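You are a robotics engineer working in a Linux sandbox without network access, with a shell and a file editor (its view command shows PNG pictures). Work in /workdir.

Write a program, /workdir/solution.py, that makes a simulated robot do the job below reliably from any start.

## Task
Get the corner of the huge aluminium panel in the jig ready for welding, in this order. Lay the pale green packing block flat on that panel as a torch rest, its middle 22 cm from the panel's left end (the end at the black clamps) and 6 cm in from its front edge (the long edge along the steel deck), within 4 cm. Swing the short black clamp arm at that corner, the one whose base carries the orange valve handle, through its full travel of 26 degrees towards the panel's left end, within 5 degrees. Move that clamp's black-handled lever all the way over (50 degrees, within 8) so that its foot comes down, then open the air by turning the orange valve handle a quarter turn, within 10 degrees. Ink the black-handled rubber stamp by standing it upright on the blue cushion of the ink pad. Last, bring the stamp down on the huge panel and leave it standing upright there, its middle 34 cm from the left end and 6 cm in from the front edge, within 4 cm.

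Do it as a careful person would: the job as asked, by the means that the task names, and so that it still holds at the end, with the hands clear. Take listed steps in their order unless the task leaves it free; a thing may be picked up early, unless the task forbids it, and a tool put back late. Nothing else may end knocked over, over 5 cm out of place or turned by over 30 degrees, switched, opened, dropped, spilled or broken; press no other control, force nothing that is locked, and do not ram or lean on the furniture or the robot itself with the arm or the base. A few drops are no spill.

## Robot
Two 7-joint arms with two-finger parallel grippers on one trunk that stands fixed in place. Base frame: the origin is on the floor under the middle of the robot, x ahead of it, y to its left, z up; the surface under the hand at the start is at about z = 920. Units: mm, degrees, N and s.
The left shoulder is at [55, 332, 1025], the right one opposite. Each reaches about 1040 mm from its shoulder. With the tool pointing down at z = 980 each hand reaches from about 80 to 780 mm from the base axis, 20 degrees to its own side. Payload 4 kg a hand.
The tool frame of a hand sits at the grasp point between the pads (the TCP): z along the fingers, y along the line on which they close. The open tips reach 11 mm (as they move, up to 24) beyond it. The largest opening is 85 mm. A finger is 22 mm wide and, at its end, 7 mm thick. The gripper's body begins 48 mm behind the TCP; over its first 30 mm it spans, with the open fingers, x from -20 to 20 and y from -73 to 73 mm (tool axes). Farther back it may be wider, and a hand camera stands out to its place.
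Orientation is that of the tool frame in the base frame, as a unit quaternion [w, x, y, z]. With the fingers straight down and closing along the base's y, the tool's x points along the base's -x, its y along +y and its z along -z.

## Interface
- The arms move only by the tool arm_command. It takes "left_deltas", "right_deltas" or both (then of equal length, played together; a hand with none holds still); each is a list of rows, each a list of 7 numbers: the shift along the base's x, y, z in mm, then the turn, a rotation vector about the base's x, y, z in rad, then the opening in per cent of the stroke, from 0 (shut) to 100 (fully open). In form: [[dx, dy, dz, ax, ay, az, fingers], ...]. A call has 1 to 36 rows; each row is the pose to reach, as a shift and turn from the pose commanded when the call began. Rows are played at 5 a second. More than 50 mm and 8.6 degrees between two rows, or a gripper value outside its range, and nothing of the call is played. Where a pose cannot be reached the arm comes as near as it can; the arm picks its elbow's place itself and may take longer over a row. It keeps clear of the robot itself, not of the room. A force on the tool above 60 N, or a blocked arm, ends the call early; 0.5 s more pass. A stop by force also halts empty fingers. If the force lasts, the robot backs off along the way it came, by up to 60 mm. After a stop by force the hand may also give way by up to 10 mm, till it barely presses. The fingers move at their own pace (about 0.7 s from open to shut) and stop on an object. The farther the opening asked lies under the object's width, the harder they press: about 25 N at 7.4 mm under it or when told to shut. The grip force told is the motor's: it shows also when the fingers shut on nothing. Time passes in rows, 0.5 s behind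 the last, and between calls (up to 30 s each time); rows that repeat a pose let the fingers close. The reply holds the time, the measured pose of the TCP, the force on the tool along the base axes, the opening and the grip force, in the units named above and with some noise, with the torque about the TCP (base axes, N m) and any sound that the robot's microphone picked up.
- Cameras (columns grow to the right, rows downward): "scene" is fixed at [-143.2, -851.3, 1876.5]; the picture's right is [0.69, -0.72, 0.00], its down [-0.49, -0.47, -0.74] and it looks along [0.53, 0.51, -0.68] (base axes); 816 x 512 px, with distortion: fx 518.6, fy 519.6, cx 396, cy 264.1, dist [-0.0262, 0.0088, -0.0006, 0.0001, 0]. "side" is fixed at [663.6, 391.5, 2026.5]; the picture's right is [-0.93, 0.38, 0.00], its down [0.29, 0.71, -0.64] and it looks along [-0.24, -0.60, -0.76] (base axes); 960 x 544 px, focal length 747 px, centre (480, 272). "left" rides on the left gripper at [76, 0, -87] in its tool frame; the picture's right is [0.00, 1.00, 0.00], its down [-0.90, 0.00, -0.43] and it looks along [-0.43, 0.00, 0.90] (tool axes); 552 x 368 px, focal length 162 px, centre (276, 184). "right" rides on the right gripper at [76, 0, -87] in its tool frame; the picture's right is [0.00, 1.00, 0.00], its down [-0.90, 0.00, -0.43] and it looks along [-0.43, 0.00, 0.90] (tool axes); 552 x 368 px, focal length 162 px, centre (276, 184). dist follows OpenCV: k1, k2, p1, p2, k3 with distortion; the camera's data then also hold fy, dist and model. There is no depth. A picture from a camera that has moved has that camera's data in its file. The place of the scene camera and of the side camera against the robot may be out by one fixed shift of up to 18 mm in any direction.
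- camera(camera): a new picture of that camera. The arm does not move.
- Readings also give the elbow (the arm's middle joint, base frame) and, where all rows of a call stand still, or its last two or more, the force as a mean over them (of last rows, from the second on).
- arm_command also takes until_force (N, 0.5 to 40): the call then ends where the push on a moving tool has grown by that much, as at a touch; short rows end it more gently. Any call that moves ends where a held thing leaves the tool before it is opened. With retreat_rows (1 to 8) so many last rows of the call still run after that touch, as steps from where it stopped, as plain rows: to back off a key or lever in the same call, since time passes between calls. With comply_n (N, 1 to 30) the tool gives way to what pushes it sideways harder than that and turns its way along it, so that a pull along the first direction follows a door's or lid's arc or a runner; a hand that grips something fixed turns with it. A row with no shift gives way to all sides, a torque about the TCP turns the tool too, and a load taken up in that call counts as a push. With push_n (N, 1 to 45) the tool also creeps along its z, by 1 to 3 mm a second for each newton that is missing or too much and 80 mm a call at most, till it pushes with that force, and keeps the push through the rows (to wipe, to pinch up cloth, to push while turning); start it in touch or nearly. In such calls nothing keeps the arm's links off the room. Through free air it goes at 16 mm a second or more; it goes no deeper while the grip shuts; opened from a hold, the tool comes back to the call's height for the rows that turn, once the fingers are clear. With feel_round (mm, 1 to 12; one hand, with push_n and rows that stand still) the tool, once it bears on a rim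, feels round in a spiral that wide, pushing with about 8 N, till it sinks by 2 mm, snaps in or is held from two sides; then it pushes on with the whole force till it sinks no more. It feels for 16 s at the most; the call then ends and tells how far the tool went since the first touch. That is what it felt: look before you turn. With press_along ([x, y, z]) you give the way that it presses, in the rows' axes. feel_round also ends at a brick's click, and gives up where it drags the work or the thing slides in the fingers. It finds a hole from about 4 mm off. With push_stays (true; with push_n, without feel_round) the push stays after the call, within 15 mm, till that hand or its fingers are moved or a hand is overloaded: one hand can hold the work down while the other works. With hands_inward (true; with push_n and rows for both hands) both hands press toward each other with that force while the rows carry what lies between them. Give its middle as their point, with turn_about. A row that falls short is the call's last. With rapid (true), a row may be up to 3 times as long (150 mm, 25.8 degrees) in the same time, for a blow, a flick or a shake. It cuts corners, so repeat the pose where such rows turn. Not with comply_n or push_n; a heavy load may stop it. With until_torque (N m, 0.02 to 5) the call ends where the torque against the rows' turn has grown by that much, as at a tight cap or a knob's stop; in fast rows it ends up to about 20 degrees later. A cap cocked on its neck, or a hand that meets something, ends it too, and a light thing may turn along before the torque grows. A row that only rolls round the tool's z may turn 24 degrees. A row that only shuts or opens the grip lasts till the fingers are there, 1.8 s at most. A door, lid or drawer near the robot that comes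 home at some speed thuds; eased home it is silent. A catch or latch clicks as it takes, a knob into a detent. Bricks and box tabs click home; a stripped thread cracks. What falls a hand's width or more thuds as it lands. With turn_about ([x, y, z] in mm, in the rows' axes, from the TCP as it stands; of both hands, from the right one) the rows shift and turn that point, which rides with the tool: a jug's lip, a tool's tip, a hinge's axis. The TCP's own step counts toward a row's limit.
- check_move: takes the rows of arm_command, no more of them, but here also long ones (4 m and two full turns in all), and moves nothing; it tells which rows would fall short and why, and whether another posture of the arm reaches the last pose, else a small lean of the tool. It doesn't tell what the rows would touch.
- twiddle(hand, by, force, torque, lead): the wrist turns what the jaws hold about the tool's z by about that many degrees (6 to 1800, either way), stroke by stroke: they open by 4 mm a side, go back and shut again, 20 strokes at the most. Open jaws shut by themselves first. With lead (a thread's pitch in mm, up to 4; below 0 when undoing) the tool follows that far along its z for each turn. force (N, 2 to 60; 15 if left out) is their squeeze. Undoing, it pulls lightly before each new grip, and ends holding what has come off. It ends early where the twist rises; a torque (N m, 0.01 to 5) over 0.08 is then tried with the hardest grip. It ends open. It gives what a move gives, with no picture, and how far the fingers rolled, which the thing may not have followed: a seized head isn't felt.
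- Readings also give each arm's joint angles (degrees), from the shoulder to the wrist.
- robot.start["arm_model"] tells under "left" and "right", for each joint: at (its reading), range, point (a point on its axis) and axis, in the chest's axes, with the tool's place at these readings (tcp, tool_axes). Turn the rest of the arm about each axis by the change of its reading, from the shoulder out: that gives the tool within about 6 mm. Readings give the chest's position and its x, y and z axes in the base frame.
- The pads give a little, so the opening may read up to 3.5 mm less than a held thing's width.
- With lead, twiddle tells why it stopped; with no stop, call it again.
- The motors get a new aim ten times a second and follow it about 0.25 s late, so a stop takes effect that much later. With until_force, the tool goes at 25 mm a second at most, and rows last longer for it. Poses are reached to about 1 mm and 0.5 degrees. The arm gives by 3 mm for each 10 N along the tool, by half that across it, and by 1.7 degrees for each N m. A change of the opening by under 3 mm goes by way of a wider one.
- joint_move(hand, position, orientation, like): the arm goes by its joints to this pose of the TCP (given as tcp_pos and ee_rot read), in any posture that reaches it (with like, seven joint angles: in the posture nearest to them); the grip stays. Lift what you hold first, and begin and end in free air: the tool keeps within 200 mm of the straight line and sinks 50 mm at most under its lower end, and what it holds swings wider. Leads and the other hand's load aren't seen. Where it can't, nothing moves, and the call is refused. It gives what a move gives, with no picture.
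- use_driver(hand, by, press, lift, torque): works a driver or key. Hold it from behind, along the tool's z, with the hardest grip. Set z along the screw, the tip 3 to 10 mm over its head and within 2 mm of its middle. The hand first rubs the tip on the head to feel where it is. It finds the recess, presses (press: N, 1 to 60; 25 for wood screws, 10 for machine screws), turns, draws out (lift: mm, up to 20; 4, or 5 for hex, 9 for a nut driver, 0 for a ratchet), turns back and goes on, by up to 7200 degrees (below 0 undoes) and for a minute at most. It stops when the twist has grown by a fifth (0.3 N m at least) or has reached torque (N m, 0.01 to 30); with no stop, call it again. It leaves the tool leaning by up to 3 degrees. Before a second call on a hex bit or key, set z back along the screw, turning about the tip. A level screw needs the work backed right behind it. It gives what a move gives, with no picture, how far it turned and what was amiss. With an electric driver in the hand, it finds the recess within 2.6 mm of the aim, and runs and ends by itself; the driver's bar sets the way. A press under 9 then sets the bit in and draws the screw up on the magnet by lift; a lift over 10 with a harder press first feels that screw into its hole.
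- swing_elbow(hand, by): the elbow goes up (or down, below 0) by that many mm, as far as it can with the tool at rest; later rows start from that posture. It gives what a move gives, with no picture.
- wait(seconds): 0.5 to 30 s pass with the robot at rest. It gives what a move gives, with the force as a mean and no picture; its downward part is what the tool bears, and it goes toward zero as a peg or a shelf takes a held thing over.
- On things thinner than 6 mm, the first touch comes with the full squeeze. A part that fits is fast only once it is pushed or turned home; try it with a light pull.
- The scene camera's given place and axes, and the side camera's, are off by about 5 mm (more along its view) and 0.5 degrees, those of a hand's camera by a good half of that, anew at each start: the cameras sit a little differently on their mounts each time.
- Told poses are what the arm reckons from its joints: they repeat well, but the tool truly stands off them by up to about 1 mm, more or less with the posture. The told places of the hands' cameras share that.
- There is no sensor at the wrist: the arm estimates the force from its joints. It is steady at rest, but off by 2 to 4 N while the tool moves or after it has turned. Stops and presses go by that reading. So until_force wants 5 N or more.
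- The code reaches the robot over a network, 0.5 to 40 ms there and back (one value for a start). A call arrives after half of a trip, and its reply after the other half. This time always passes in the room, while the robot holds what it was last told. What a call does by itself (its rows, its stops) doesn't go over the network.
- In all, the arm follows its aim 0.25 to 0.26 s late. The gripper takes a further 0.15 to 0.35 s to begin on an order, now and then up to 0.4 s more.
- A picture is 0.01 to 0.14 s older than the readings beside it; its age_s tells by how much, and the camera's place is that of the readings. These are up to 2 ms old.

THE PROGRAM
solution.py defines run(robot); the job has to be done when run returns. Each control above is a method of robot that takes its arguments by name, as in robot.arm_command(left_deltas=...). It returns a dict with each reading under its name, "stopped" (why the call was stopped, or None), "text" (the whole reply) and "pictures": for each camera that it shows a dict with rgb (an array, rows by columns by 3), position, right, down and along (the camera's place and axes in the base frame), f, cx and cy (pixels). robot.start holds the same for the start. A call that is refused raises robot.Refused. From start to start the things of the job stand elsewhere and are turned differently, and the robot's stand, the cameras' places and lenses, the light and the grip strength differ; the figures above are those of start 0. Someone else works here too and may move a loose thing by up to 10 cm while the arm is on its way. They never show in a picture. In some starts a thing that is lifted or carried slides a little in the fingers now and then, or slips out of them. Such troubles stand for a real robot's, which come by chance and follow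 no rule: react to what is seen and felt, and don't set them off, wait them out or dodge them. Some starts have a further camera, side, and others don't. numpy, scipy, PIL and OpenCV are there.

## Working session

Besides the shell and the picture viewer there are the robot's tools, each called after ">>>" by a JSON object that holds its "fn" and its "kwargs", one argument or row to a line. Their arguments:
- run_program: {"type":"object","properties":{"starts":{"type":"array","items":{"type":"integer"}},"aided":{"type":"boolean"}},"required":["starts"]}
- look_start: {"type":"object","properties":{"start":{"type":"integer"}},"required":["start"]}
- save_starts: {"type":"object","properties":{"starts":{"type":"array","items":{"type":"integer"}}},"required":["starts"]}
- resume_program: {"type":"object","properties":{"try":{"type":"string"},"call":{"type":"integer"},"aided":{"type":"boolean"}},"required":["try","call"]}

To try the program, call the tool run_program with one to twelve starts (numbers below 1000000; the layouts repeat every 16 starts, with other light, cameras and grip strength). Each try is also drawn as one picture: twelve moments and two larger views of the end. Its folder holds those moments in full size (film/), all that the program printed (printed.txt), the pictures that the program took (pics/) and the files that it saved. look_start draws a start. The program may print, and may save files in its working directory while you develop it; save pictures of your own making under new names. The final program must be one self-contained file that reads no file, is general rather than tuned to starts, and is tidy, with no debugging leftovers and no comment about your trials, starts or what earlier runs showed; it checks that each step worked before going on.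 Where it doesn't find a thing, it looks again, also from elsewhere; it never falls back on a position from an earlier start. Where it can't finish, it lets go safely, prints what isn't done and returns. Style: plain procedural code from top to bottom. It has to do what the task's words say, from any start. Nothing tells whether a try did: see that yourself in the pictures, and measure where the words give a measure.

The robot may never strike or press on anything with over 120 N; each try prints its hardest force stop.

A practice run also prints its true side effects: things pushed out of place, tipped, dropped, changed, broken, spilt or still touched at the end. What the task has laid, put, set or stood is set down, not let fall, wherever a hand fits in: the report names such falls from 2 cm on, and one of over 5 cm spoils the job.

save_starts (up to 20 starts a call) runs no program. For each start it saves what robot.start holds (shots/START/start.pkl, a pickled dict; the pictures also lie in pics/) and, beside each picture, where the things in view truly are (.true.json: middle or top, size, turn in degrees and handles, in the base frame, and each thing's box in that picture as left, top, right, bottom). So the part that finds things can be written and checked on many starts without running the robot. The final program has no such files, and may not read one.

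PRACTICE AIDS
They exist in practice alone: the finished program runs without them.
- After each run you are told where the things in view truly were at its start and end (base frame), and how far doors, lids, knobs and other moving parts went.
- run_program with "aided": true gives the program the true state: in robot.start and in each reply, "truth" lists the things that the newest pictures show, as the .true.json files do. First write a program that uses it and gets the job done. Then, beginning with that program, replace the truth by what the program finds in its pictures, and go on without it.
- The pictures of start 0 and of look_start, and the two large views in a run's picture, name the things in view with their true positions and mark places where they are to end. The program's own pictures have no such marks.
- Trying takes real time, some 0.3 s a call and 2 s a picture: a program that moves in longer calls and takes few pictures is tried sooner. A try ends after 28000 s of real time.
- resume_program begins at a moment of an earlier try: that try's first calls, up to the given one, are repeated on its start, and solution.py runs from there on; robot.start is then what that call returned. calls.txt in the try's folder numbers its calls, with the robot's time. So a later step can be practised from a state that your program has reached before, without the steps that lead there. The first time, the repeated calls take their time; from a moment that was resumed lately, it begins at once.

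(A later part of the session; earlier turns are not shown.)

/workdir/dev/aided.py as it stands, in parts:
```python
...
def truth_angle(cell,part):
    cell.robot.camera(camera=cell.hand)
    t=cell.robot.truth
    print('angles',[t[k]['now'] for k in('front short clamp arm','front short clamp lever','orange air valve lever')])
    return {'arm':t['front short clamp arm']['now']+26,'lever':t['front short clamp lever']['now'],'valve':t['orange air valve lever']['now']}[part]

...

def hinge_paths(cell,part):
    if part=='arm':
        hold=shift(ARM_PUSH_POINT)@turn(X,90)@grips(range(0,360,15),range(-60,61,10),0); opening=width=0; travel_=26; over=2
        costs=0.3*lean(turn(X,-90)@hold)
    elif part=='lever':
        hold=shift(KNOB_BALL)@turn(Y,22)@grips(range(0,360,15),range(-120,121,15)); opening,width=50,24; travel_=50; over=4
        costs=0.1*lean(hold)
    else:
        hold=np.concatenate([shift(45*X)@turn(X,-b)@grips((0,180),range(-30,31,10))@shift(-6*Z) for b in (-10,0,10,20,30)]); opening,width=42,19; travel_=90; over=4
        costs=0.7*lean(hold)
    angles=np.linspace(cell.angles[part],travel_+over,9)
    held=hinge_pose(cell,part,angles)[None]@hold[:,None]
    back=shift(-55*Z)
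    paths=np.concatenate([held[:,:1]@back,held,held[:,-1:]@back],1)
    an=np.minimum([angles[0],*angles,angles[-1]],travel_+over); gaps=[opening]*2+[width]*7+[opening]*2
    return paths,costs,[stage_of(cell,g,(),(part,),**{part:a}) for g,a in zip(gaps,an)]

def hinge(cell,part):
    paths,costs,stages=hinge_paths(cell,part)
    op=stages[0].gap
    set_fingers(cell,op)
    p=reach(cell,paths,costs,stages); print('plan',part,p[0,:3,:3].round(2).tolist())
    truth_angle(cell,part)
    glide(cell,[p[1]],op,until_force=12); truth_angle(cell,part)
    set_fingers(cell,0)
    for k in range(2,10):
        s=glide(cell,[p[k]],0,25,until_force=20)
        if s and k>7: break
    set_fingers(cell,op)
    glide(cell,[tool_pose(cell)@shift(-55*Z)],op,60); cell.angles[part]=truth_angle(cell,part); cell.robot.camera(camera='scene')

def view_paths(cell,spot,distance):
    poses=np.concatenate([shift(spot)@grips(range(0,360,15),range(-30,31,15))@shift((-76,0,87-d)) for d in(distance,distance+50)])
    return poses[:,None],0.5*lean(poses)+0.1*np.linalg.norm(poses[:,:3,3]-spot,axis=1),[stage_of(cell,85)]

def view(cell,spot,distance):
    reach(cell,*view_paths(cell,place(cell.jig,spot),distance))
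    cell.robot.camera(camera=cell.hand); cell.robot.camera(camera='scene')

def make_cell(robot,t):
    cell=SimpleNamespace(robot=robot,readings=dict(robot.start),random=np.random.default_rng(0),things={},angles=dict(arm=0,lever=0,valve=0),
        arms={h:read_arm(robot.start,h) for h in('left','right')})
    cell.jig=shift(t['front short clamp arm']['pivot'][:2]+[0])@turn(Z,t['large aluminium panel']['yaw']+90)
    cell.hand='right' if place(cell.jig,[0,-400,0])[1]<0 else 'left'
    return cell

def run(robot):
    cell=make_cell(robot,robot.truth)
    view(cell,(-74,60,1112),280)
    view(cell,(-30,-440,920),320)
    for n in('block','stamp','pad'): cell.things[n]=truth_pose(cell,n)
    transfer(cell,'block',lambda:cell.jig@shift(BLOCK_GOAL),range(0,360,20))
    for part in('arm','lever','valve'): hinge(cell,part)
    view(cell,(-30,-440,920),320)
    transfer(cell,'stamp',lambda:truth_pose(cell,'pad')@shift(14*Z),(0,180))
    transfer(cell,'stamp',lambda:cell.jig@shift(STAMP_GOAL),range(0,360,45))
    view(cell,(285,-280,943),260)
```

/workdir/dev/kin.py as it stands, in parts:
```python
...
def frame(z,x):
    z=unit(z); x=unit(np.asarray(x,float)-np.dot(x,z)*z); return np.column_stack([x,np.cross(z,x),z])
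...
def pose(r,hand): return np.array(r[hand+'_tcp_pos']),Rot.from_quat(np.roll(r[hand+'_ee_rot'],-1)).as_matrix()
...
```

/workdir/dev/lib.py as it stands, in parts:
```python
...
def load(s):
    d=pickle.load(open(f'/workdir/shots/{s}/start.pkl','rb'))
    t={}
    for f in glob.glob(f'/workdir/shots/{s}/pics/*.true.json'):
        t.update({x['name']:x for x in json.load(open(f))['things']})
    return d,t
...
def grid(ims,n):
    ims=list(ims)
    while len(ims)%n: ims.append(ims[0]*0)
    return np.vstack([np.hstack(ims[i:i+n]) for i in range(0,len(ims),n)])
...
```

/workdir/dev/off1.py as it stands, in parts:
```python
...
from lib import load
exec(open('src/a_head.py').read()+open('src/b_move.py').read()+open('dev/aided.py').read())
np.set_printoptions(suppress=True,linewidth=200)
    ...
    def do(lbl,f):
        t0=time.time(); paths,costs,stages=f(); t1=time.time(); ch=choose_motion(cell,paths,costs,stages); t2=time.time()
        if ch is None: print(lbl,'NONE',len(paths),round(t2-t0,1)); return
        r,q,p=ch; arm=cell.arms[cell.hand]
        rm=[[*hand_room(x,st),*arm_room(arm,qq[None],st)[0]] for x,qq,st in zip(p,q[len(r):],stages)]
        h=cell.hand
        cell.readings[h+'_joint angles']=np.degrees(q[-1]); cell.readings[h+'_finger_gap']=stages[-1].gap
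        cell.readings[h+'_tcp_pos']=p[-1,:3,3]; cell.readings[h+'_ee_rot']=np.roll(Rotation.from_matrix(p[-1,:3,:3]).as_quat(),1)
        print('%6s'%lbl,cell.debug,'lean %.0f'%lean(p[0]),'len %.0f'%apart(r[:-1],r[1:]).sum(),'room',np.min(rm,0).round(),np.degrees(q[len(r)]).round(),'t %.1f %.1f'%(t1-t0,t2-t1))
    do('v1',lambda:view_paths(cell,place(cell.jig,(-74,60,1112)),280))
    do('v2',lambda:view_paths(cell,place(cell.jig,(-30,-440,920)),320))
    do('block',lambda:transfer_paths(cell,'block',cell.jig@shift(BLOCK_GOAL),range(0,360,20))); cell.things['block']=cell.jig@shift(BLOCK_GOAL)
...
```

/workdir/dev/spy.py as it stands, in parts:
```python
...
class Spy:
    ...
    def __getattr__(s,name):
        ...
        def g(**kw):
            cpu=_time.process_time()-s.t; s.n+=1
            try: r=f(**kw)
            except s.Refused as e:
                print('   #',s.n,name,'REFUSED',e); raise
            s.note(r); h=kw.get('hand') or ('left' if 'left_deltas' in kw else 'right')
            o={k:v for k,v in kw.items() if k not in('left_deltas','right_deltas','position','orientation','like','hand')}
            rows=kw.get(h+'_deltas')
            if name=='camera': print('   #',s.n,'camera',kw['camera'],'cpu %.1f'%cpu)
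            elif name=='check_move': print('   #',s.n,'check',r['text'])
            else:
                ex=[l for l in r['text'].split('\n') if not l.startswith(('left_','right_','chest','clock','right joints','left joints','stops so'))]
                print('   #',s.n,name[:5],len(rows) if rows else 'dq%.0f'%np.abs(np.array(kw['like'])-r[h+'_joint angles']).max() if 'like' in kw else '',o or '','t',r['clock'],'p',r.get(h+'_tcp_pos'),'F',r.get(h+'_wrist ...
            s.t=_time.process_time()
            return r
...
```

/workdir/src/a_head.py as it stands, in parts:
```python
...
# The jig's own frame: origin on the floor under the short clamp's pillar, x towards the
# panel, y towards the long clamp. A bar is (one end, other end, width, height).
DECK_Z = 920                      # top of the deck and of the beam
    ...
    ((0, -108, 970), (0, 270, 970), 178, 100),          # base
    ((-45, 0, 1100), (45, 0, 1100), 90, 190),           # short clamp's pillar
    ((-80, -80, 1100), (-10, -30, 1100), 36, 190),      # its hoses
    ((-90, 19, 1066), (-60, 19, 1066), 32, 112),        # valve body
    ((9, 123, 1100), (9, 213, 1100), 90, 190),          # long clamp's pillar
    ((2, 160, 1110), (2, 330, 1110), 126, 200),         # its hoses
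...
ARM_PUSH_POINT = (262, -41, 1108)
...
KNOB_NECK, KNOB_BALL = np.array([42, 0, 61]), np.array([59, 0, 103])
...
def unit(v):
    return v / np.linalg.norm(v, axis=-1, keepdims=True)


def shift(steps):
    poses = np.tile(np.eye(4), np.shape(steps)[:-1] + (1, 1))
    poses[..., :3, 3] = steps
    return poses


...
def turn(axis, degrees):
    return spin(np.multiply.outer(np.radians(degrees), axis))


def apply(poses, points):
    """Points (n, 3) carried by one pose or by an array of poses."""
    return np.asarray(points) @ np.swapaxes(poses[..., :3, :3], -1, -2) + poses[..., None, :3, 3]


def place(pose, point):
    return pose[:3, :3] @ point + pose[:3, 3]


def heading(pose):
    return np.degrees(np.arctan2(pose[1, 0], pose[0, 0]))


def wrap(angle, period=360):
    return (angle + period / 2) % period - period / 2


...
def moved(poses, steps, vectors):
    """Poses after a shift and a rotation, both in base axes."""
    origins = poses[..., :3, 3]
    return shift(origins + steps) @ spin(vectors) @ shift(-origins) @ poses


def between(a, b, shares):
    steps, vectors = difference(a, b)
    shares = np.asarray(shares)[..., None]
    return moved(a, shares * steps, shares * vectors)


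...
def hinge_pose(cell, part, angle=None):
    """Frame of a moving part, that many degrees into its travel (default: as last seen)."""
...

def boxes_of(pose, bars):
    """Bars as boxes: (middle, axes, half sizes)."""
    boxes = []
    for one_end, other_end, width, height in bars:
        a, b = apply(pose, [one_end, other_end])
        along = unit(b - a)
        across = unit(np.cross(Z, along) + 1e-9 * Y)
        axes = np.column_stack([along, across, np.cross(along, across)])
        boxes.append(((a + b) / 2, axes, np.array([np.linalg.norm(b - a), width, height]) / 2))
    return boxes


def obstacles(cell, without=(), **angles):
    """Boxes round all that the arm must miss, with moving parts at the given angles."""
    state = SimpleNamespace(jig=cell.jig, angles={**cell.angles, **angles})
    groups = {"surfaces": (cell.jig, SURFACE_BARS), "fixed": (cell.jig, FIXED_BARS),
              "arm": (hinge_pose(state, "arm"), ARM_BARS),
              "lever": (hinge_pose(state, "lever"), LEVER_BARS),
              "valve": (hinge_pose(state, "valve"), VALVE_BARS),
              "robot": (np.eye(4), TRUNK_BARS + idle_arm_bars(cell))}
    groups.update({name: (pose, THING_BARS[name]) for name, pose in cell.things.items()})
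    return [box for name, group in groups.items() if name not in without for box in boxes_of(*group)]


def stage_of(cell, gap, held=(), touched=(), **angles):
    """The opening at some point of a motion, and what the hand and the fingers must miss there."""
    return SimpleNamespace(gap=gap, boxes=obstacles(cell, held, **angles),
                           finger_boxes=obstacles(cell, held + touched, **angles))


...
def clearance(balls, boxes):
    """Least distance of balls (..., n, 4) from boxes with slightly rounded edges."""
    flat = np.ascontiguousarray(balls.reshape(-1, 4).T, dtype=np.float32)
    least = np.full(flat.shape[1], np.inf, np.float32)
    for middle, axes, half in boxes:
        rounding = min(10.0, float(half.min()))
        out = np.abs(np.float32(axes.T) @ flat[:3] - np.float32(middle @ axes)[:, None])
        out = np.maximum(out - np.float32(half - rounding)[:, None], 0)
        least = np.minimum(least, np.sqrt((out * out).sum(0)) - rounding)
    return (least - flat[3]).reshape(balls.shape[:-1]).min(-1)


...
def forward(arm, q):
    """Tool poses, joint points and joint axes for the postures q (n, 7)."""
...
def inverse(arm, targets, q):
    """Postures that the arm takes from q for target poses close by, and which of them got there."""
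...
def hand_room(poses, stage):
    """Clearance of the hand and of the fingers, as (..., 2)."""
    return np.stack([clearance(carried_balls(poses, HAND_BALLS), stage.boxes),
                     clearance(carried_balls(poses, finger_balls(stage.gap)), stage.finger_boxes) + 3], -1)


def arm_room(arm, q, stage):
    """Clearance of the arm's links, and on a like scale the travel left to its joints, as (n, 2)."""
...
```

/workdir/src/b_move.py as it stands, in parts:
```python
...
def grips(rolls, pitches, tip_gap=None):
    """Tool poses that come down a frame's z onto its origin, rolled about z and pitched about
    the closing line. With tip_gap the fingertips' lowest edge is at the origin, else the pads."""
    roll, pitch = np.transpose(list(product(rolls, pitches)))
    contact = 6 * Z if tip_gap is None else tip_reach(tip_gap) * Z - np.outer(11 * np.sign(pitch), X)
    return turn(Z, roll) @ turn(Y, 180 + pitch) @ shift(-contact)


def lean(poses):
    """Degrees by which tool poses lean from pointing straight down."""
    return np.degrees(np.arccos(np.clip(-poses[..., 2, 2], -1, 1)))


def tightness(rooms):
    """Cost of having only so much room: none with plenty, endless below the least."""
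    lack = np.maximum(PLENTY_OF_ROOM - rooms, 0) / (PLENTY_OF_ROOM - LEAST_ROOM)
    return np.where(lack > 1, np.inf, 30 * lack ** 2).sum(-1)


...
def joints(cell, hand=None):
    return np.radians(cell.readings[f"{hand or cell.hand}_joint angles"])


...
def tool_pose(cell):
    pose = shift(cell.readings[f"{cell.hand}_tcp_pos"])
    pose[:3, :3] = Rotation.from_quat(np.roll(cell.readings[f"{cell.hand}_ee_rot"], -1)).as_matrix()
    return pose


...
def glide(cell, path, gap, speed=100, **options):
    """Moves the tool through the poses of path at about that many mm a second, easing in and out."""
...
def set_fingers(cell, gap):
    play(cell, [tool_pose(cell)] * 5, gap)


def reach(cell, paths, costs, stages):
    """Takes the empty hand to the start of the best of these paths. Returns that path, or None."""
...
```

```bash
cd /workdir && python3 - <<'EOF'
s=open('dev/aided.py').read()
a=s.index('def hinge_paths'); b=s.index('def view_paths')
s=s[:a]+'''def hinge_paths(cell,part):
    if part=='arm':
        hold=turn(X,90)@grips(range(0,360,15),range(-60,61,10),0); opening=width=0; travel_=26; over=3
        costs=0.3*lean(turn(X,-90)@hold)
        angles=np.linspace(cell.angles[part]-1,travel_+over,9)
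        frames=hinge_pose(cell,part,angles)@shift(ARM_PUSH_POINT)
    elif part=='lever':
        hold=turn(Y,22)@grips(range(0,360,15),range(-120,121,15)); opening,width=50,24; travel_=50; over=4
        costs=0.1*lean(hold)
        angles=np.linspace(cell.angles[part],travel_+over,9)
        frames=hinge_pose(cell,part,angles)@shift(KNOB_BALL)
    else:
        hold=np.concatenate([turn(X,b)@grips(range(0,360,15),range(-30,31,10),0) for b in (-20,-10,0,10,20)]); opening=width=0; travel_=90; over=12
        costs=0.7*lean(hold)
        angles=np.linspace(cell.angles[part]-9,travel_+over,9)
        frames=shift(apply(hinge_pose(cell,part,angles),[(48,-19,-9)])[:,0])@turn(Z,heading(cell.jig))
    held=frames[None]@hold[:,None]
    back=shift(-55*Z)
    paths=np.concatenate([held[:,:1]@back,held,held[:,-1:]@back],1)
    an=np.clip([angles[0],*angles,angles[-1]],0,travel_); gaps=[opening]*2+[width]*7+[opening]*2
    return paths,costs,[stage_of(cell,g,(),(part,),**{part:a}) for g,a in zip(gaps,an)]

def hinge(cell,part):
    paths,costs,stages=hinge_paths(cell,part)
    op=stages[0].gap
    set_fingers(cell,op)
    p=reach(cell,paths,costs,stages); print('plan',part,p[0,:3,:3].round(2).tolist())
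    truth_angle(cell,part)
    glide(cell,[p[1]],op,until_force=12); truth_angle(cell,part)
    set_fingers(cell,0)
    for k in range(2,10):
        s=glide(cell,[p[k]],0,25 if k<9 else 10,until_force={'arm':20,'lever':15,'valve':12}[part])
        if s and k>7: break
    truth_angle(cell,part)
    set_fingers(cell,op)
    if op==0: glide(cell,[between(tool_pose(cell),p[7],0.3)],op,30)
    glide(cell,[tool_pose(cell)@shift(-55*Z)],op,60); cell.angles[part]=truth_angle(cell,part); cell.robot.camera(camera='scene')

def plain_posture(cell):
    arm,now,here=cell.arms[cell.hand],joints(cell),tool_pose(cell)
    q=np.tile((0,0.3,0,1.5,0,1.5,now[6]),(8,1)); q[:,0]=np.linspace(-2.8,2.8,8)
    for _ in range(8):
        q[:,2]=0
        q,ok=inverse(arm,here,q)
    q=wrap(q,2*np.pi)
    return q[np.argmin(np.abs(q[:,[2,4]]).sum(1)+9*~ok+9*(q[:,3]<0))]

def untwist(cell):
    q=plain_posture(cell); h=cell.hand
    line=np.linspace(joints(cell),q,20); arm=cell.arms[h]; air=stage_of(cell,85); T=forward(arm,line)[0]
    print('untwist',np.degrees(q).round(),'dev',np.linalg.norm(T[:,:3,3]-T[0,:3,3],axis=1).max().round(),hand_room(T,air).min(0).round(),arm_room(arm,line,air).min(0).round())
    if hasattr(cell.robot,'joint_move'):
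        cell.readings.update(cell.robot.joint_move(hand=h,position=cell.readings[h+'_tcp_pos'],orientation=cell.readings[h+'_ee_rot'],like=np.degrees(q).tolist()))
    else: cell.readings[h+'_joint angles']=np.degrees(q)

'''+s[b:]
s=s.replace("    view(cell,(-74,60,1112),280)\n","").replace("    view(cell,(-30,-440,920),320)\n","    view(cell,(-30,-440,920),320); untwist(cell)\n")
open('dev/aided.py','w').write(s)
s=open('dev/off1.py').read()
s=s.replace("    do('v1',lambda:view_paths(cell,place(cell.jig,(-74,60,1112)),280))\n","").replace("(-30,-440,920)),320))","(-30,-440,920)),320)); untwist(cell)")
s=s.replace("t1=time.time(); ch=","t1=time.time(); cell.readings[cell.hand+'_finger_gap']=stages[0].gap; ch=")
open('dev/off1.py','w').write(s)
EOF
export OMP_NUM_THREADS=1 OPENBLAS_NUM_THREADS=1; (python3 dev/off1.py 0 2 3 7 8 9 10 11 > /tmp/a.txt 2>&1 & python3 dev/off1.py 4 5 6 12 13 14 15 > /tmp/b.txt 2>&1; wait); cat /tmp/a.txt /tmp/b.txt | grep "==\|NONE\|valve\|block\|Error\|untw"
```

```text
== 0 [ 439. -200.] [ 81.  -7.  74.  93.   7.  89. 173.]
untwist [-50.  16.  -0.  66.   0.  97.  65.] dev 36.0 [231. 189.] [79. 16.]
 block (2, 45, 45, 60, 3) lean 30 len 767 room [19. 21. 60. 21.] [-55.   5.  21. 117. -35.  66. -68.] t 0.1 1.6
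 valve (6, 39, 58, 94, 15) lean 24 len 1183 room [12. 10. 20. 20.] [  5.  14. -63.  79.  36.  99. 135.] t 0.1 2.4
untwist [-38.  11.   0.  73.   0.  96. -22.] dev 2.0 [220. 160.] [104.  32.]
== 2 [ 339. -200.] [ -59.    5.   15.   86.   -1.   89. -107.]
untwist [ -42.   17.   -0.   66.   -0.   98. -123.] dev 0.0 [210. 156.] [78. 29.]
 block (0, 36, 49, 55, 0) lean 30 len 272 room [11. 21. 57. 25.] [-78.  10.  14. 111. -27.  80. -44.] t 0.1 1.4
valve NONE 840 6.1
untwist [-61.   6.  -0.  80.  -0.  95.  61.] dev 0.0 [248. 213.] [91. 34.]
== 3 [ 339. -200.] [ -55.    5.   19.   87.   -2.   89. -106.]
untwist [ -42.   17.    0.   66.    0.   98. -123.] dev 0.0 [210. 154.] [77. 29.]
 block (3, 36, 36, 43, 0) lean 30 len 328 room [22. 27. 55. 34.] [-79.  28.  -4.  85. -14.  94. -29.] t 0.1 1.2
valve NONE 840 6.2
untwist [-61.   6.  -0.  80.   0.  95.  61.] dev 0.0 [245. 199.] [91. 34.]
== 7 [ 339. -150.] [ -54.    4.   18.   87.   -2.   89. -108.]
untwist [ -37.   12.    0.   72.   -0.   96. -128.] dev 0.0 [221. 161.] [95. 32.]
 block (2, 32, 32, 39, 0) lean 30 len 355 room [22. 26. 74. 31.] [-82.  30.   2.  81. -14.  96. -25.] t 0.1 1.3
valve NONE 840 6.0
untwist [ -35.   10.    0.   75.   -0.   95. -115.] dev 0.0 [216. 158.] [97. 32.]
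== 8 [ 389. -200.] [ -97.    5.  -27.   87.    2.   89. -110.]
untwist [-36.  14.   0.  69.  -0.  97. -84.] dev 8.0 [205. 151.] [102.  28.]
 block (4, 50, 72, 83, 15) lean 30 len 534 room [15. 22. 57. 28.] [-45.  18. -21. 101.  21.  89.  25.] t 0.1 2.5
valve NONE 840 7.4
untwist [-38.   9.   0.  76.  -0.  95. -52.] dev 0.0 [215. 156.] [105.  33.]
== 9 [ 339. -200.] [ -59.    5.   15.   86.   -1.   89. -107.]
untwist [ -42.   17.   -0.   66.    0.   98. -123.] dev 0.0 [210. 155.] [78. 29.]
 block (3, 42, 42, 48, 26) lean 30 len 291 room [18. 19. 60. 14.] [-79.  -1.  18. 123. -32.  67. -64.] t 0.2 2.5
valve NONE 840 5.6
untwist [-61.   6.  -0.  80.  -0.  95.  61.] dev 0.0 [243. 202.] [91. 34.]
== 10 [ 339. -150.] [-108.  -18.  -80.   90.  -18.   93. -153.]
untwist [-37.  -1.   0.  86.  -0.  94. -53.] dev 12.0 [220. 166.] [68. 22.]
 block (1, 33, 36, 46, 11) lean 30 len 513 room [23. 33. 45. 18.] [-28.   5. -16. 117.  23.  81.  38.] t 0.1 2.3
valve NONE 840 7.2
untwist [-37.  -1.   0.  86.  -0.  94. -53.] dev 0.0 [223. 166.] [84. 34.]
== 11 [ 439. -200.] [ -96.    5.  -26.   87.    2.   89. -110.]
untwist [-32.  20.   0.  61.   0.  99. -88.] dev 9.0 [201. 145.] [99. 24.]
 block (3, 52, 52, 58, 0) lean 30 len 286 room [19. 16. 67. 34.] [-62.  14.  11. 105. -37.  64. -77.] t 0.1 1.5
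 valve (8, 39, 39, 55, 68) lean 31 len 705 room [19. 13.  8. 38.] [ 34.  -0. -25.  91.  30.  84. -41.] t 0.1 2.5
untwist [-49.  14.  -0.  70.   0.  96.  49.] dev 7.0 [233. 189.] [103.  29.]
== 4 [ 339. -150.] [ -96.    5.  -26.   87.    2.   89. -110.]
untwist [ -35.   10.    0.   75.   -0.   95. -115.] dev 5.0 [205. 151.] [97. 31.]
 block (3, 43, 43, 48, 24) lean 30 len 258 room [22. 26. 67. 15.] [-65.  -0.  25. 122. -33.  66. -67.] t 0.2 2.5
valve NONE 840 6.6
untwist [-58.   2.  -0.  83.  -0.  94.  73.] dev 0.0 [245. 206.] [100.  34.]
== 5 [ 389. -200.] [ -97.    5.  -27.   87.    2.   89. -110.]
untwist [-36.  14.   0.  69.   0.  97. -84.] dev 8.0 [203. 151.] [102.  29.]
 block (2, 90, 108, 114, 1) lean 30 len 296 room [13. 13. 60. 28.] [-59.  31.  -6.  80.  -9.  97. -22.] t 0.2 1.8
valve NONE 840 7.5
untwist [-38.   9.   0.  76.   0.  95. -52.] dev 1.0 [210. 153.] [105.  33.]
== 6 [ 339. -200.] [ -44.    5.   31.   87.   -2.   89. -105.]
untwist [ -44.   19.    0.   62.    0.   98. -136.] dev 2.0 [214. 155.] [70. 27.]
 block (3, 82, 108, 118, 4) lean 30 len 489 room [ 6. 26. 60. 34.] [-70.  25. -19.  90.  -0.  95. -17.] t 0.1 1.9
valve NONE 840 5.7
untwist [-61.   6.  -0.  80.   0.  95.  61.] dev 1.0 [238. 187.] [91. 34.]
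== 12 [ 339. -200.] [ -55.    4.   19.   87.   -2.   89. -106.]
untwist [ -42.   17.    0.   66.    0.   98. -123.] dev 0.0 [216. 157.] [77. 29.]
 block (2, 36, 36, 43, 0) lean 30 len 355 room [22. 26. 54. 37.] [-80.  22.  -0.  93. -12.  92. -22.] t 0.1 1.1
valve NONE 840 5.3
untwist [-49.   1.  -0.  85.   0.  94. -11.] dev 1.0 [217. 157.] [91. 34.]
== 13 [ 339. -200.] [ -34.    5.   43.   87.   -3.   89. -104.]
untwist [ -44.   19.    0.   62.    0.   98. -136.] dev 5.0 [218. 159.] [64. 26.]
 block (2, 41, 41, 48, 0) lean 30 len 342 room [22. 23. 57. 40.] [-80.  23.  -5.  93. -17.  88. -36.] t 0.1 1.1
valve NONE 840 5.7
untwist [ -41.   14.    0.   69.    0.   97. -109.] dev 1.0 [212. 154.] [80. 31.]
== 14 [ 439. -200.] [ -96.    5.  -26.   87.    2.   89. -110.]
untwist [-32.  20.   0.  60.  -0.  99. -88.] dev 10.0 [200. 143.] [99. 23.]
 block (3, 47, 48, 57, 0) lean 30 len 463 room [19. 20. 71. 25.] [ -57.    6.   19.  116.  -34.   39. -117.] t 0.1 1.7
 valve (8, 39, 39, 55, 70) lean 31 len 705 room [19. 13.  7. 38.] [ 32.  -0. -27.  91.  30.  84. -41.] t 0.1 2.6
untwist [-49.  14.  -0.  70.   0.  96.  49.] dev 6.0 [241. 203.] [103.  29.]
== 15 [ 339. -200.] [ -56.    5.   18.   86.   -1.   89. -106.]
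untwist [ -42.   17.    0.   66.    0.   98. -123.] dev 0.0 [214. 155.] [77. 29.]
 block (2, 72, 72, 78, 0) lean 30 len 287 room [19. 21. 60. 26.] [-76.  12.   8. 108. -23.  83. -38.] t 0.1 1.2
valve NONE 840 5.1
untwist [ -41.   14.    0.   69.    0.   97. -109.] dev 0.0 [211. 155.] [80. 30.]
```

```bash
cd /workdir && cat > dev/dbg.py <<'EOF'
import sys,time; sys.path.insert(0,'/workdir/dev')
from lib import load
exec(open('src/a_head.py').read()+open('src/b_move.py').read()+open('dev/aided.py').read())
np.set_printoptions(suppress=True,linewidth=200)
d,t=load(int(sys.argv[1])); cell=make_cell(SimpleNamespace(start=d),t); cell.angles.update(arm=26,lever=50)
paths,costs,stages=hinge_paths(cell,'valve'); arm=cell.arms['right']
hr=np.stack([hand_room(paths[:,k],s) for k,s in enumerate(stages)],1)
c=costs+tightness(hr).sum(1)
print(np.isfinite(c).sum())
for i in np.argsort(c)[:40]:
    q=np.radians([[40,0,0,90,0,90,0]])
    for _ in range(8): q[:,2]=0; q,ok=inverse(arm,paths[i,0],q)
    rm=[]
    for p,s in zip(paths[i],stages):
        q,ok=inverse(arm,p,q); rm.append(arm_room(arm,q,s)[0])
    print(i,round(c[i]),paths[i,0,:3,2].round(2),paths[i,0,:3,0].round(2),hr[i].min(0).round(),np.min(rm,0).round(),np.argmin(rm,0),np.degrees(q[0]).round())
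EOF
python3 dev/dbg.py 4
```

```text
7
0 47 [ 0.5  -0.3  -0.81] [-0.87 -0.17 -0.47] [17. 15.] [-12.  15.] [10 10] [ 89.   2.  -6.  92.  30. 107.  93.]
90 47 [ 0.5  -0.3  -0.81] [0.87 0.17 0.47] [17. 15.] [-12.  15.] [10 10] [ 89.   2.  -6.  92.  30. 107. -87.]
504 80 [ 0.5   0.15 -0.85] [-0.87  0.09 -0.49] [15.  7.] [ 2. 29.] [0 9] [ 76. -23. -13. 107.  25.  85.  90.]
329 93 [ 0.48 -0.28 -0.83] [-0.84  0.13 -0.53] [10. 10.] [-16.  16.] [10 10] [ 88.   0.  -6.  92.  29. 106.  77.]
251 93 [ 0.48 -0.28 -0.83] [ 0.84 -0.13  0.53] [10. 10.] [-16.  16.] [10 10] [  88.    0.   -7.   92.   29.  106. -103.]
15 107 [ 0.3  -0.16 -0.94] [-0.81 -0.56 -0.16] [6. 7.] [-18.  20.] [10  0] [ 73.  -4.  -6.  89.  19. 100. 136.]
103 202 [ 0.3  -0.16 -0.94] [0.81 0.56 0.16] [6. 7.] [-18.  25.] [10 10] [ 73.  -4.  -6.  89.  19. 100. -44.]Traceback (most recent call last):
  File "/workdir/dev/dbg.py", line 16, in <module>
    print(i,round(c[i]),paths[i,0,:3,2].round(2),paths[i,0,:3,0].round(2),hr[i].min(0).round(),np.min(rm,0).round(),np.argmin(rm,0),np.degrees(q[0]).round())
            ~~~~~^^^^^^
OverflowError: cannot convert float infinity to integer
```

```bash
cd /workdir && ls runs/005_start2/pics | grep png | tail -22 | tr '\n' ' '; python3 - <<'EOF'
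import cv2,glob,numpy as np,sys
sys.path.insert(0,'dev')
from lib import grid
fs=sorted(glob.glob('runs/005_start2/pics/*_right.png'))
sel=[fs[-14],fs[-13],fs[-9],fs[-1]]
ims=[cv2.resize((255*(cv2.imread(f)/255.)**0.6).astype(np.uint8),None,fx=1.5,fy=1.5,interpolation=cv2.INTER_CUBIC) for f in sel]
cv2.imwrite('dev/c.png',grid(ims,2))
EOF
```

```text
095_right.png 097_right.png 100_right.png 102_right.png 104_right.png 107_right.png 110_right.png 111_scene.png 119_right.png 122_right.png 125_right.png 128_right.png 130_right.png 132_right.png 135_right.png 137_right.png 139_right.png 142_right.png 145_right.png 146_scene.png 147_right.png 148_right.png 
```

View /workdir/dev/c.png

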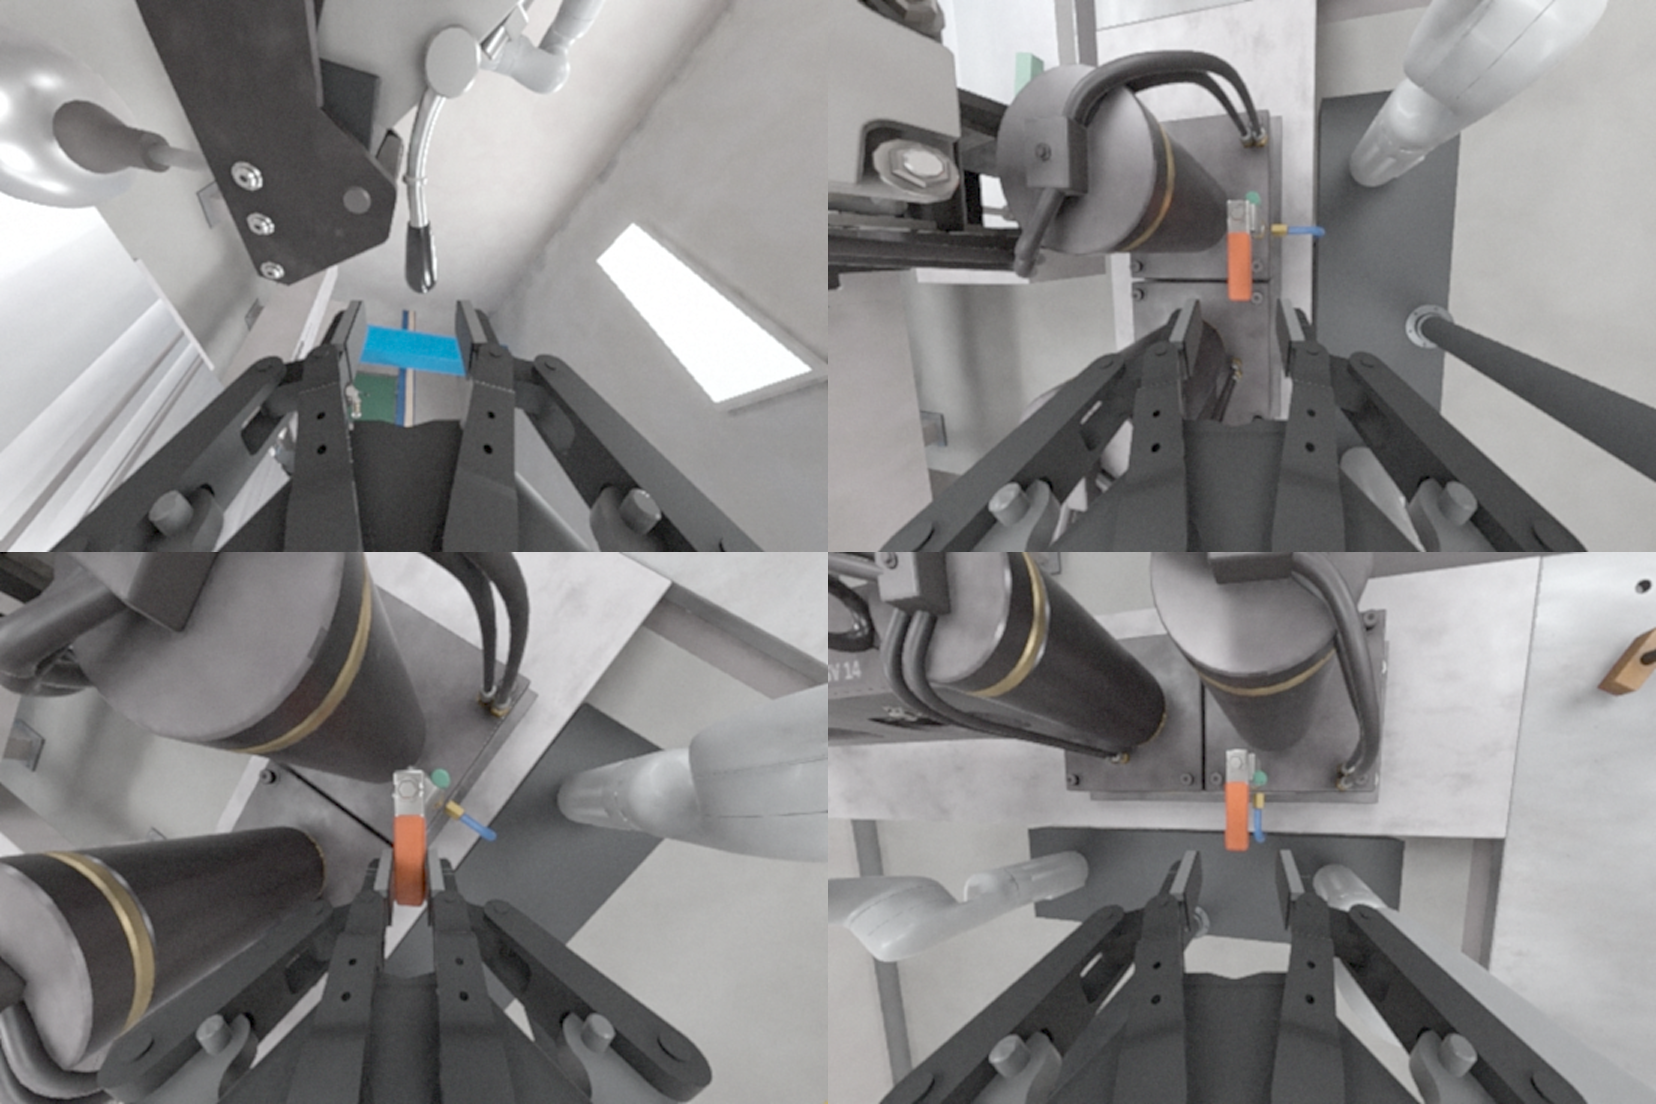

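```bash
cd /workdir && python3 - <<'EOF'
s=open('src/a_head.py').read()
s=s.replace("A bar is (one end, other end, width, height).","A bar is (one end, other end, width, height), and may\n# add the radius of its upright edges.")
s=s.replace("((-45, 0, 1100), (45, 0, 1100), 90, 190),           #","((-47, 0, 1100), (47, 0, 1100), 94, 190, 47),       #")
s=s.replace("((9, 123, 1100), (9, 213, 1100), 90, 190),          #","((9, 121, 1100), (9, 215, 1100), 94, 190, 47),      #")
a=s.index('def boxes_of'); b=s.index('def obstacles')
s=s[:a]+'''def box_of(pose, one_end, other_end, width, height, radius=0):
    """A bar as (middle, axes, half sizes, radius of its upright edges) in the base frame."""
    a, b = apply(pose, [one_end, other_end])
    along = unit(b - a)
    across = unit(np.cross(pose[:3, 2], along))
    axes = np.column_stack([along, across, np.cross(along, across)])
    return (a + b) / 2, axes, np.array([np.linalg.norm(b - a), width, height]) / 2, radius


'''+s[b:]
s=s.replace("return [box for name, group in groups.items() if name not in without for box in boxes_of(*group)]","return [box_of(pose, *bar) for name, (pose, bars) in groups.items() if name not in without for bar in bars]")
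a=s.index("    for middle, axes, half in boxes:"); b=s.index("    return (least - flat[3])")
s=s[:a]+'''    for middle, axes, half, radius in boxes:
        rounding = min(10.0, float(half.min()))
        corner = max(radius - rounding, 0)
        out = np.abs(np.float32(axes.T) @ flat[:3] - np.float32(middle @ axes)[:, None])
        out = np.maximum(out - np.float32(half - rounding - (corner, corner, 0))[:, None], 0) ** 2
        aside = np.maximum(np.sqrt(out[0] + out[1]) - corner, 0) ** 2
        least = np.minimum(least, np.sqrt(aside + out[2]) - rounding)
'''+s[b:]
open('src/a_head.py','w').write(s)
s=open('dev/aided.py').read()
a=s.index("        hold=np.concatenate([turn(X,b)@grips(range(0,360,15)"); b=s.index("    back=shift(-55*Z)")
s=s[:a]+'''        hold=np.concatenate([turn(X,-b)@grips((0,180),range(-30,31,10))@shift(-6*Z) for b in (0,10,20)]); opening,width=42,22; travel_=90; over=8
        costs=0.7*lean(hold)
        angles=np.linspace(cell.angles[part],travel_+over,9)
        frames=hinge_pose(cell,part,angles)@shift(48*X)
    hold=hold[:,None]
    if part=='valve':
        hold=moved(hold,0,np.linspace(0,1,9)[:,None]*np.cross(hold[...,:3,2],-Z))
    held=frames[None]@hold
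'''+s[b:]
s=s.replace("    set_fingers(cell,0)\n    for k in range(2,10):\n        s=glide(cell,[p[k]],0,","    set_fingers(cell,0); g=22 if part=='valve' else 0\n    if g: set_fingers(cell,g)\n    for k in range(2,10):\n        s=glide(cell,[p[k]],g,")
open('dev/aided.py','w').write(s)
EOF
python3 dev/dbg.py 4 2>/dev/null | head -20
export OMP_NUM_THREADS=1 OPENBLAS_NUM_THREADS=1; (python3 dev/off1.py 0 2 7 8 10 11 > /tmp/a.txt 2>&1 & python3 dev/off1.py 4 5 6  13 14 15 > /tmp/b.txt 2>&1; wait); cat /tmp/a.txt /tmp/b.txt | grep "==\|NONE\|valve\|Error"
```

```text
7
38 18 [ 0.34 -0.   -0.94] [ 0.  1. -0.] [21. 23.] [-0. 27.] [ 0 10] [ 85. -11.  27.  91.   5.  99. 130.]
37 22 [ 0.34 -0.17 -0.93] [ 0.06  0.98 -0.16] [18. 22.] [-2. 28.] [ 0 10] [ 82. -11.  24.  91.   5.  98. 129.]
24 23 [ 0.17 -0.   -0.98] [ 0.  1. -0.] [14. 17.] [31. 27.] [ 0 10] [ 67.  -9.  13.  90.   2.  99. 134.]
39 34 [ 0.34  0.17 -0.93] [-0.06  0.98  0.16] [18. 16.] [ 7. 27.] [ 0 10] [ 85. -11.  27.  91.   5.  99. 133.]
36 37 [ 0.32 -0.34 -0.88] [ 0.12  0.94 -0.32] [11. 22.] [-1. 16.] [0 0] [ 79. -12.  21.  92.   4.  98. 127.]
25 73 [ 0.17  0.17 -0.97] [-0.03  0.98  0.17] [ 8. 10.] [41. 27.] [ 0 10] [ 64.  -9.  11.  90.   2.  99. 136.]
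40 118 [ 0.32  0.34 -0.88] [-0.12  0.94  0.32] [12. 10.] [37. 27.] [ 0 10] [ 80. -10.  25.  91.   3.  99. 137.]
== 0 [ 439. -200.] [ 81.  -7.  74.  93.   7.  89. 173.]
 valve (5, 18, 18, 41, 56) lean 20 len 726 room [21. 23. 47.  9.] [  2.  -8. -38.  92.   8.  79.  49.] t 0.1 2.1
== 2 [ 339. -200.] [ -59.    5.   15.   86.   -1.   89. -107.]
 valve (11, 18, 23, 78, 47) lean 10 len 1314 room [14. 17. 22. 12.] [-21. -18. -49.  91.  -9.  92.  61.] t 0.1 2.9
== 7 [ 339. -150.] [ -54.    4.   18.   87.   -2.   89. -108.]
 valve (11, 18, 23, 78, 25) lean 10 len 1314 room [14. 17. 22. 19.] [ -9.  -6. -60.  86.   3.  91.  39.] t 0.1 2.4
== 8 [ 389. -200.] [ -97.    5.  -27.   87.    2.   89. -110.]
 valve (0, 18, 18, 59, 45) lean 20 len 754 room [21. 23. 22. 11.] [-12. -18. -45.  95.  -2.  81.  57.] t 0.1 2.1
== 10 [ 339. -150.] [-108.  -18.  -80.   90.  -18.   93. -153.]
 valve (3, 18, 73, 101, 66) lean 14 len 740 room [ 8. 10. 30. 18.] [-14. -17. -42.  93. -15.  86.  61.] t 0.1 2.4
== 11 [ 439. -200.] [ -96.    5.  -26.   87.    2.   89. -110.]
 valve (0, 18, 18, 46, 54) lean 20 len 756 room [21. 23. 49. 10.] [ 11.  -7. -30.  92.  10.  80.  47.] t 0.1 2.2
== 4 [ 339. -150.] [ -96.    5.  -26.   87.    2.   89. -110.]
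 valve (10, 18, 23, 78, 26) lean 10 len 1314 room [14. 17. 24. 20.] [  0.  -5. -53.  86.   4.  91.  37.] t 0.1 2.7
== 5 [ 389. -200.] [ -97.    5.  -27.   87.    2.   89. -110.]
 valve (8, 18, 18, 56, 66) lean 20 len 738 room [21. 23. 20. 11.] [-14. -18. -46.  95.  -3.  81.  58.] t 0.1 2.3
== 6 [ 339. -200.] [ -44.    5.   31.   87.   -2.   89. -105.]
 valve (10, 18, 23, 78, 53) lean 10 len 1314 room [14. 17. 16. 11.] [-30. -21. -51.  90. -13.  94.  68.] t 0.1 2.1
v2 NONE 240 5.1
== 13 [ 339. -200.] [ -34.    5.   43.   87.   -3.   89. -104.]
 valve (11, 18, 23, 78, 49) lean 10 len 1314 room [14. 17. 20. 12.] [-25. -19. -50.  91. -10.  93.  64.] t 0.1 2.7
== 14 [ 439. -200.] [ -96.    5.  -26.   87.    2.   89. -110.]
 valve (0, 18, 18, 46, 55) lean 20 len 756 room [21. 23. 48.  9.] [  8.  -7. -33.  92.   9.  79.  48.] t 0.1 2.2
== 15 [ 339. -200.] [ -56.    5.   18.   86.   -1.   89. -106.]
 valve (11, 18, 23, 78, 49) lean 10 len 1314 room [14. 17. 20. 12.] [-24. -19. -50.  90. -10.  93.  63.] t 0.1 2.5
```

```bash
cd /workdir && python3 - <<'EOF'
s=open('dev/aided.py').read()
s=s.replace("    truth_angle(cell,part)\n    glide(cell,[p[1]],op","    if part=='valve':\n        for _ in range(2): cell.readings.update(cell.robot.swing_elbow(hand=cell.hand,by=150))\n    truth_angle(cell,part)\n    glide(cell,[p[1]],op")
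open('dev/aided.py','w').write(s)
s=open('dev/spy.py').read()
s=s.replace("if name=='camera': print('   #',s.n,'camera',kw['camera'],'cpu %.1f'%cpu)","if name=='camera': pass")
open('dev/spy.py','w').write(s)
EOF
cat src/a_head.py src/b_move.py dev/aided.py dev/spy.py > solution.py
```

```text
(no output)
```

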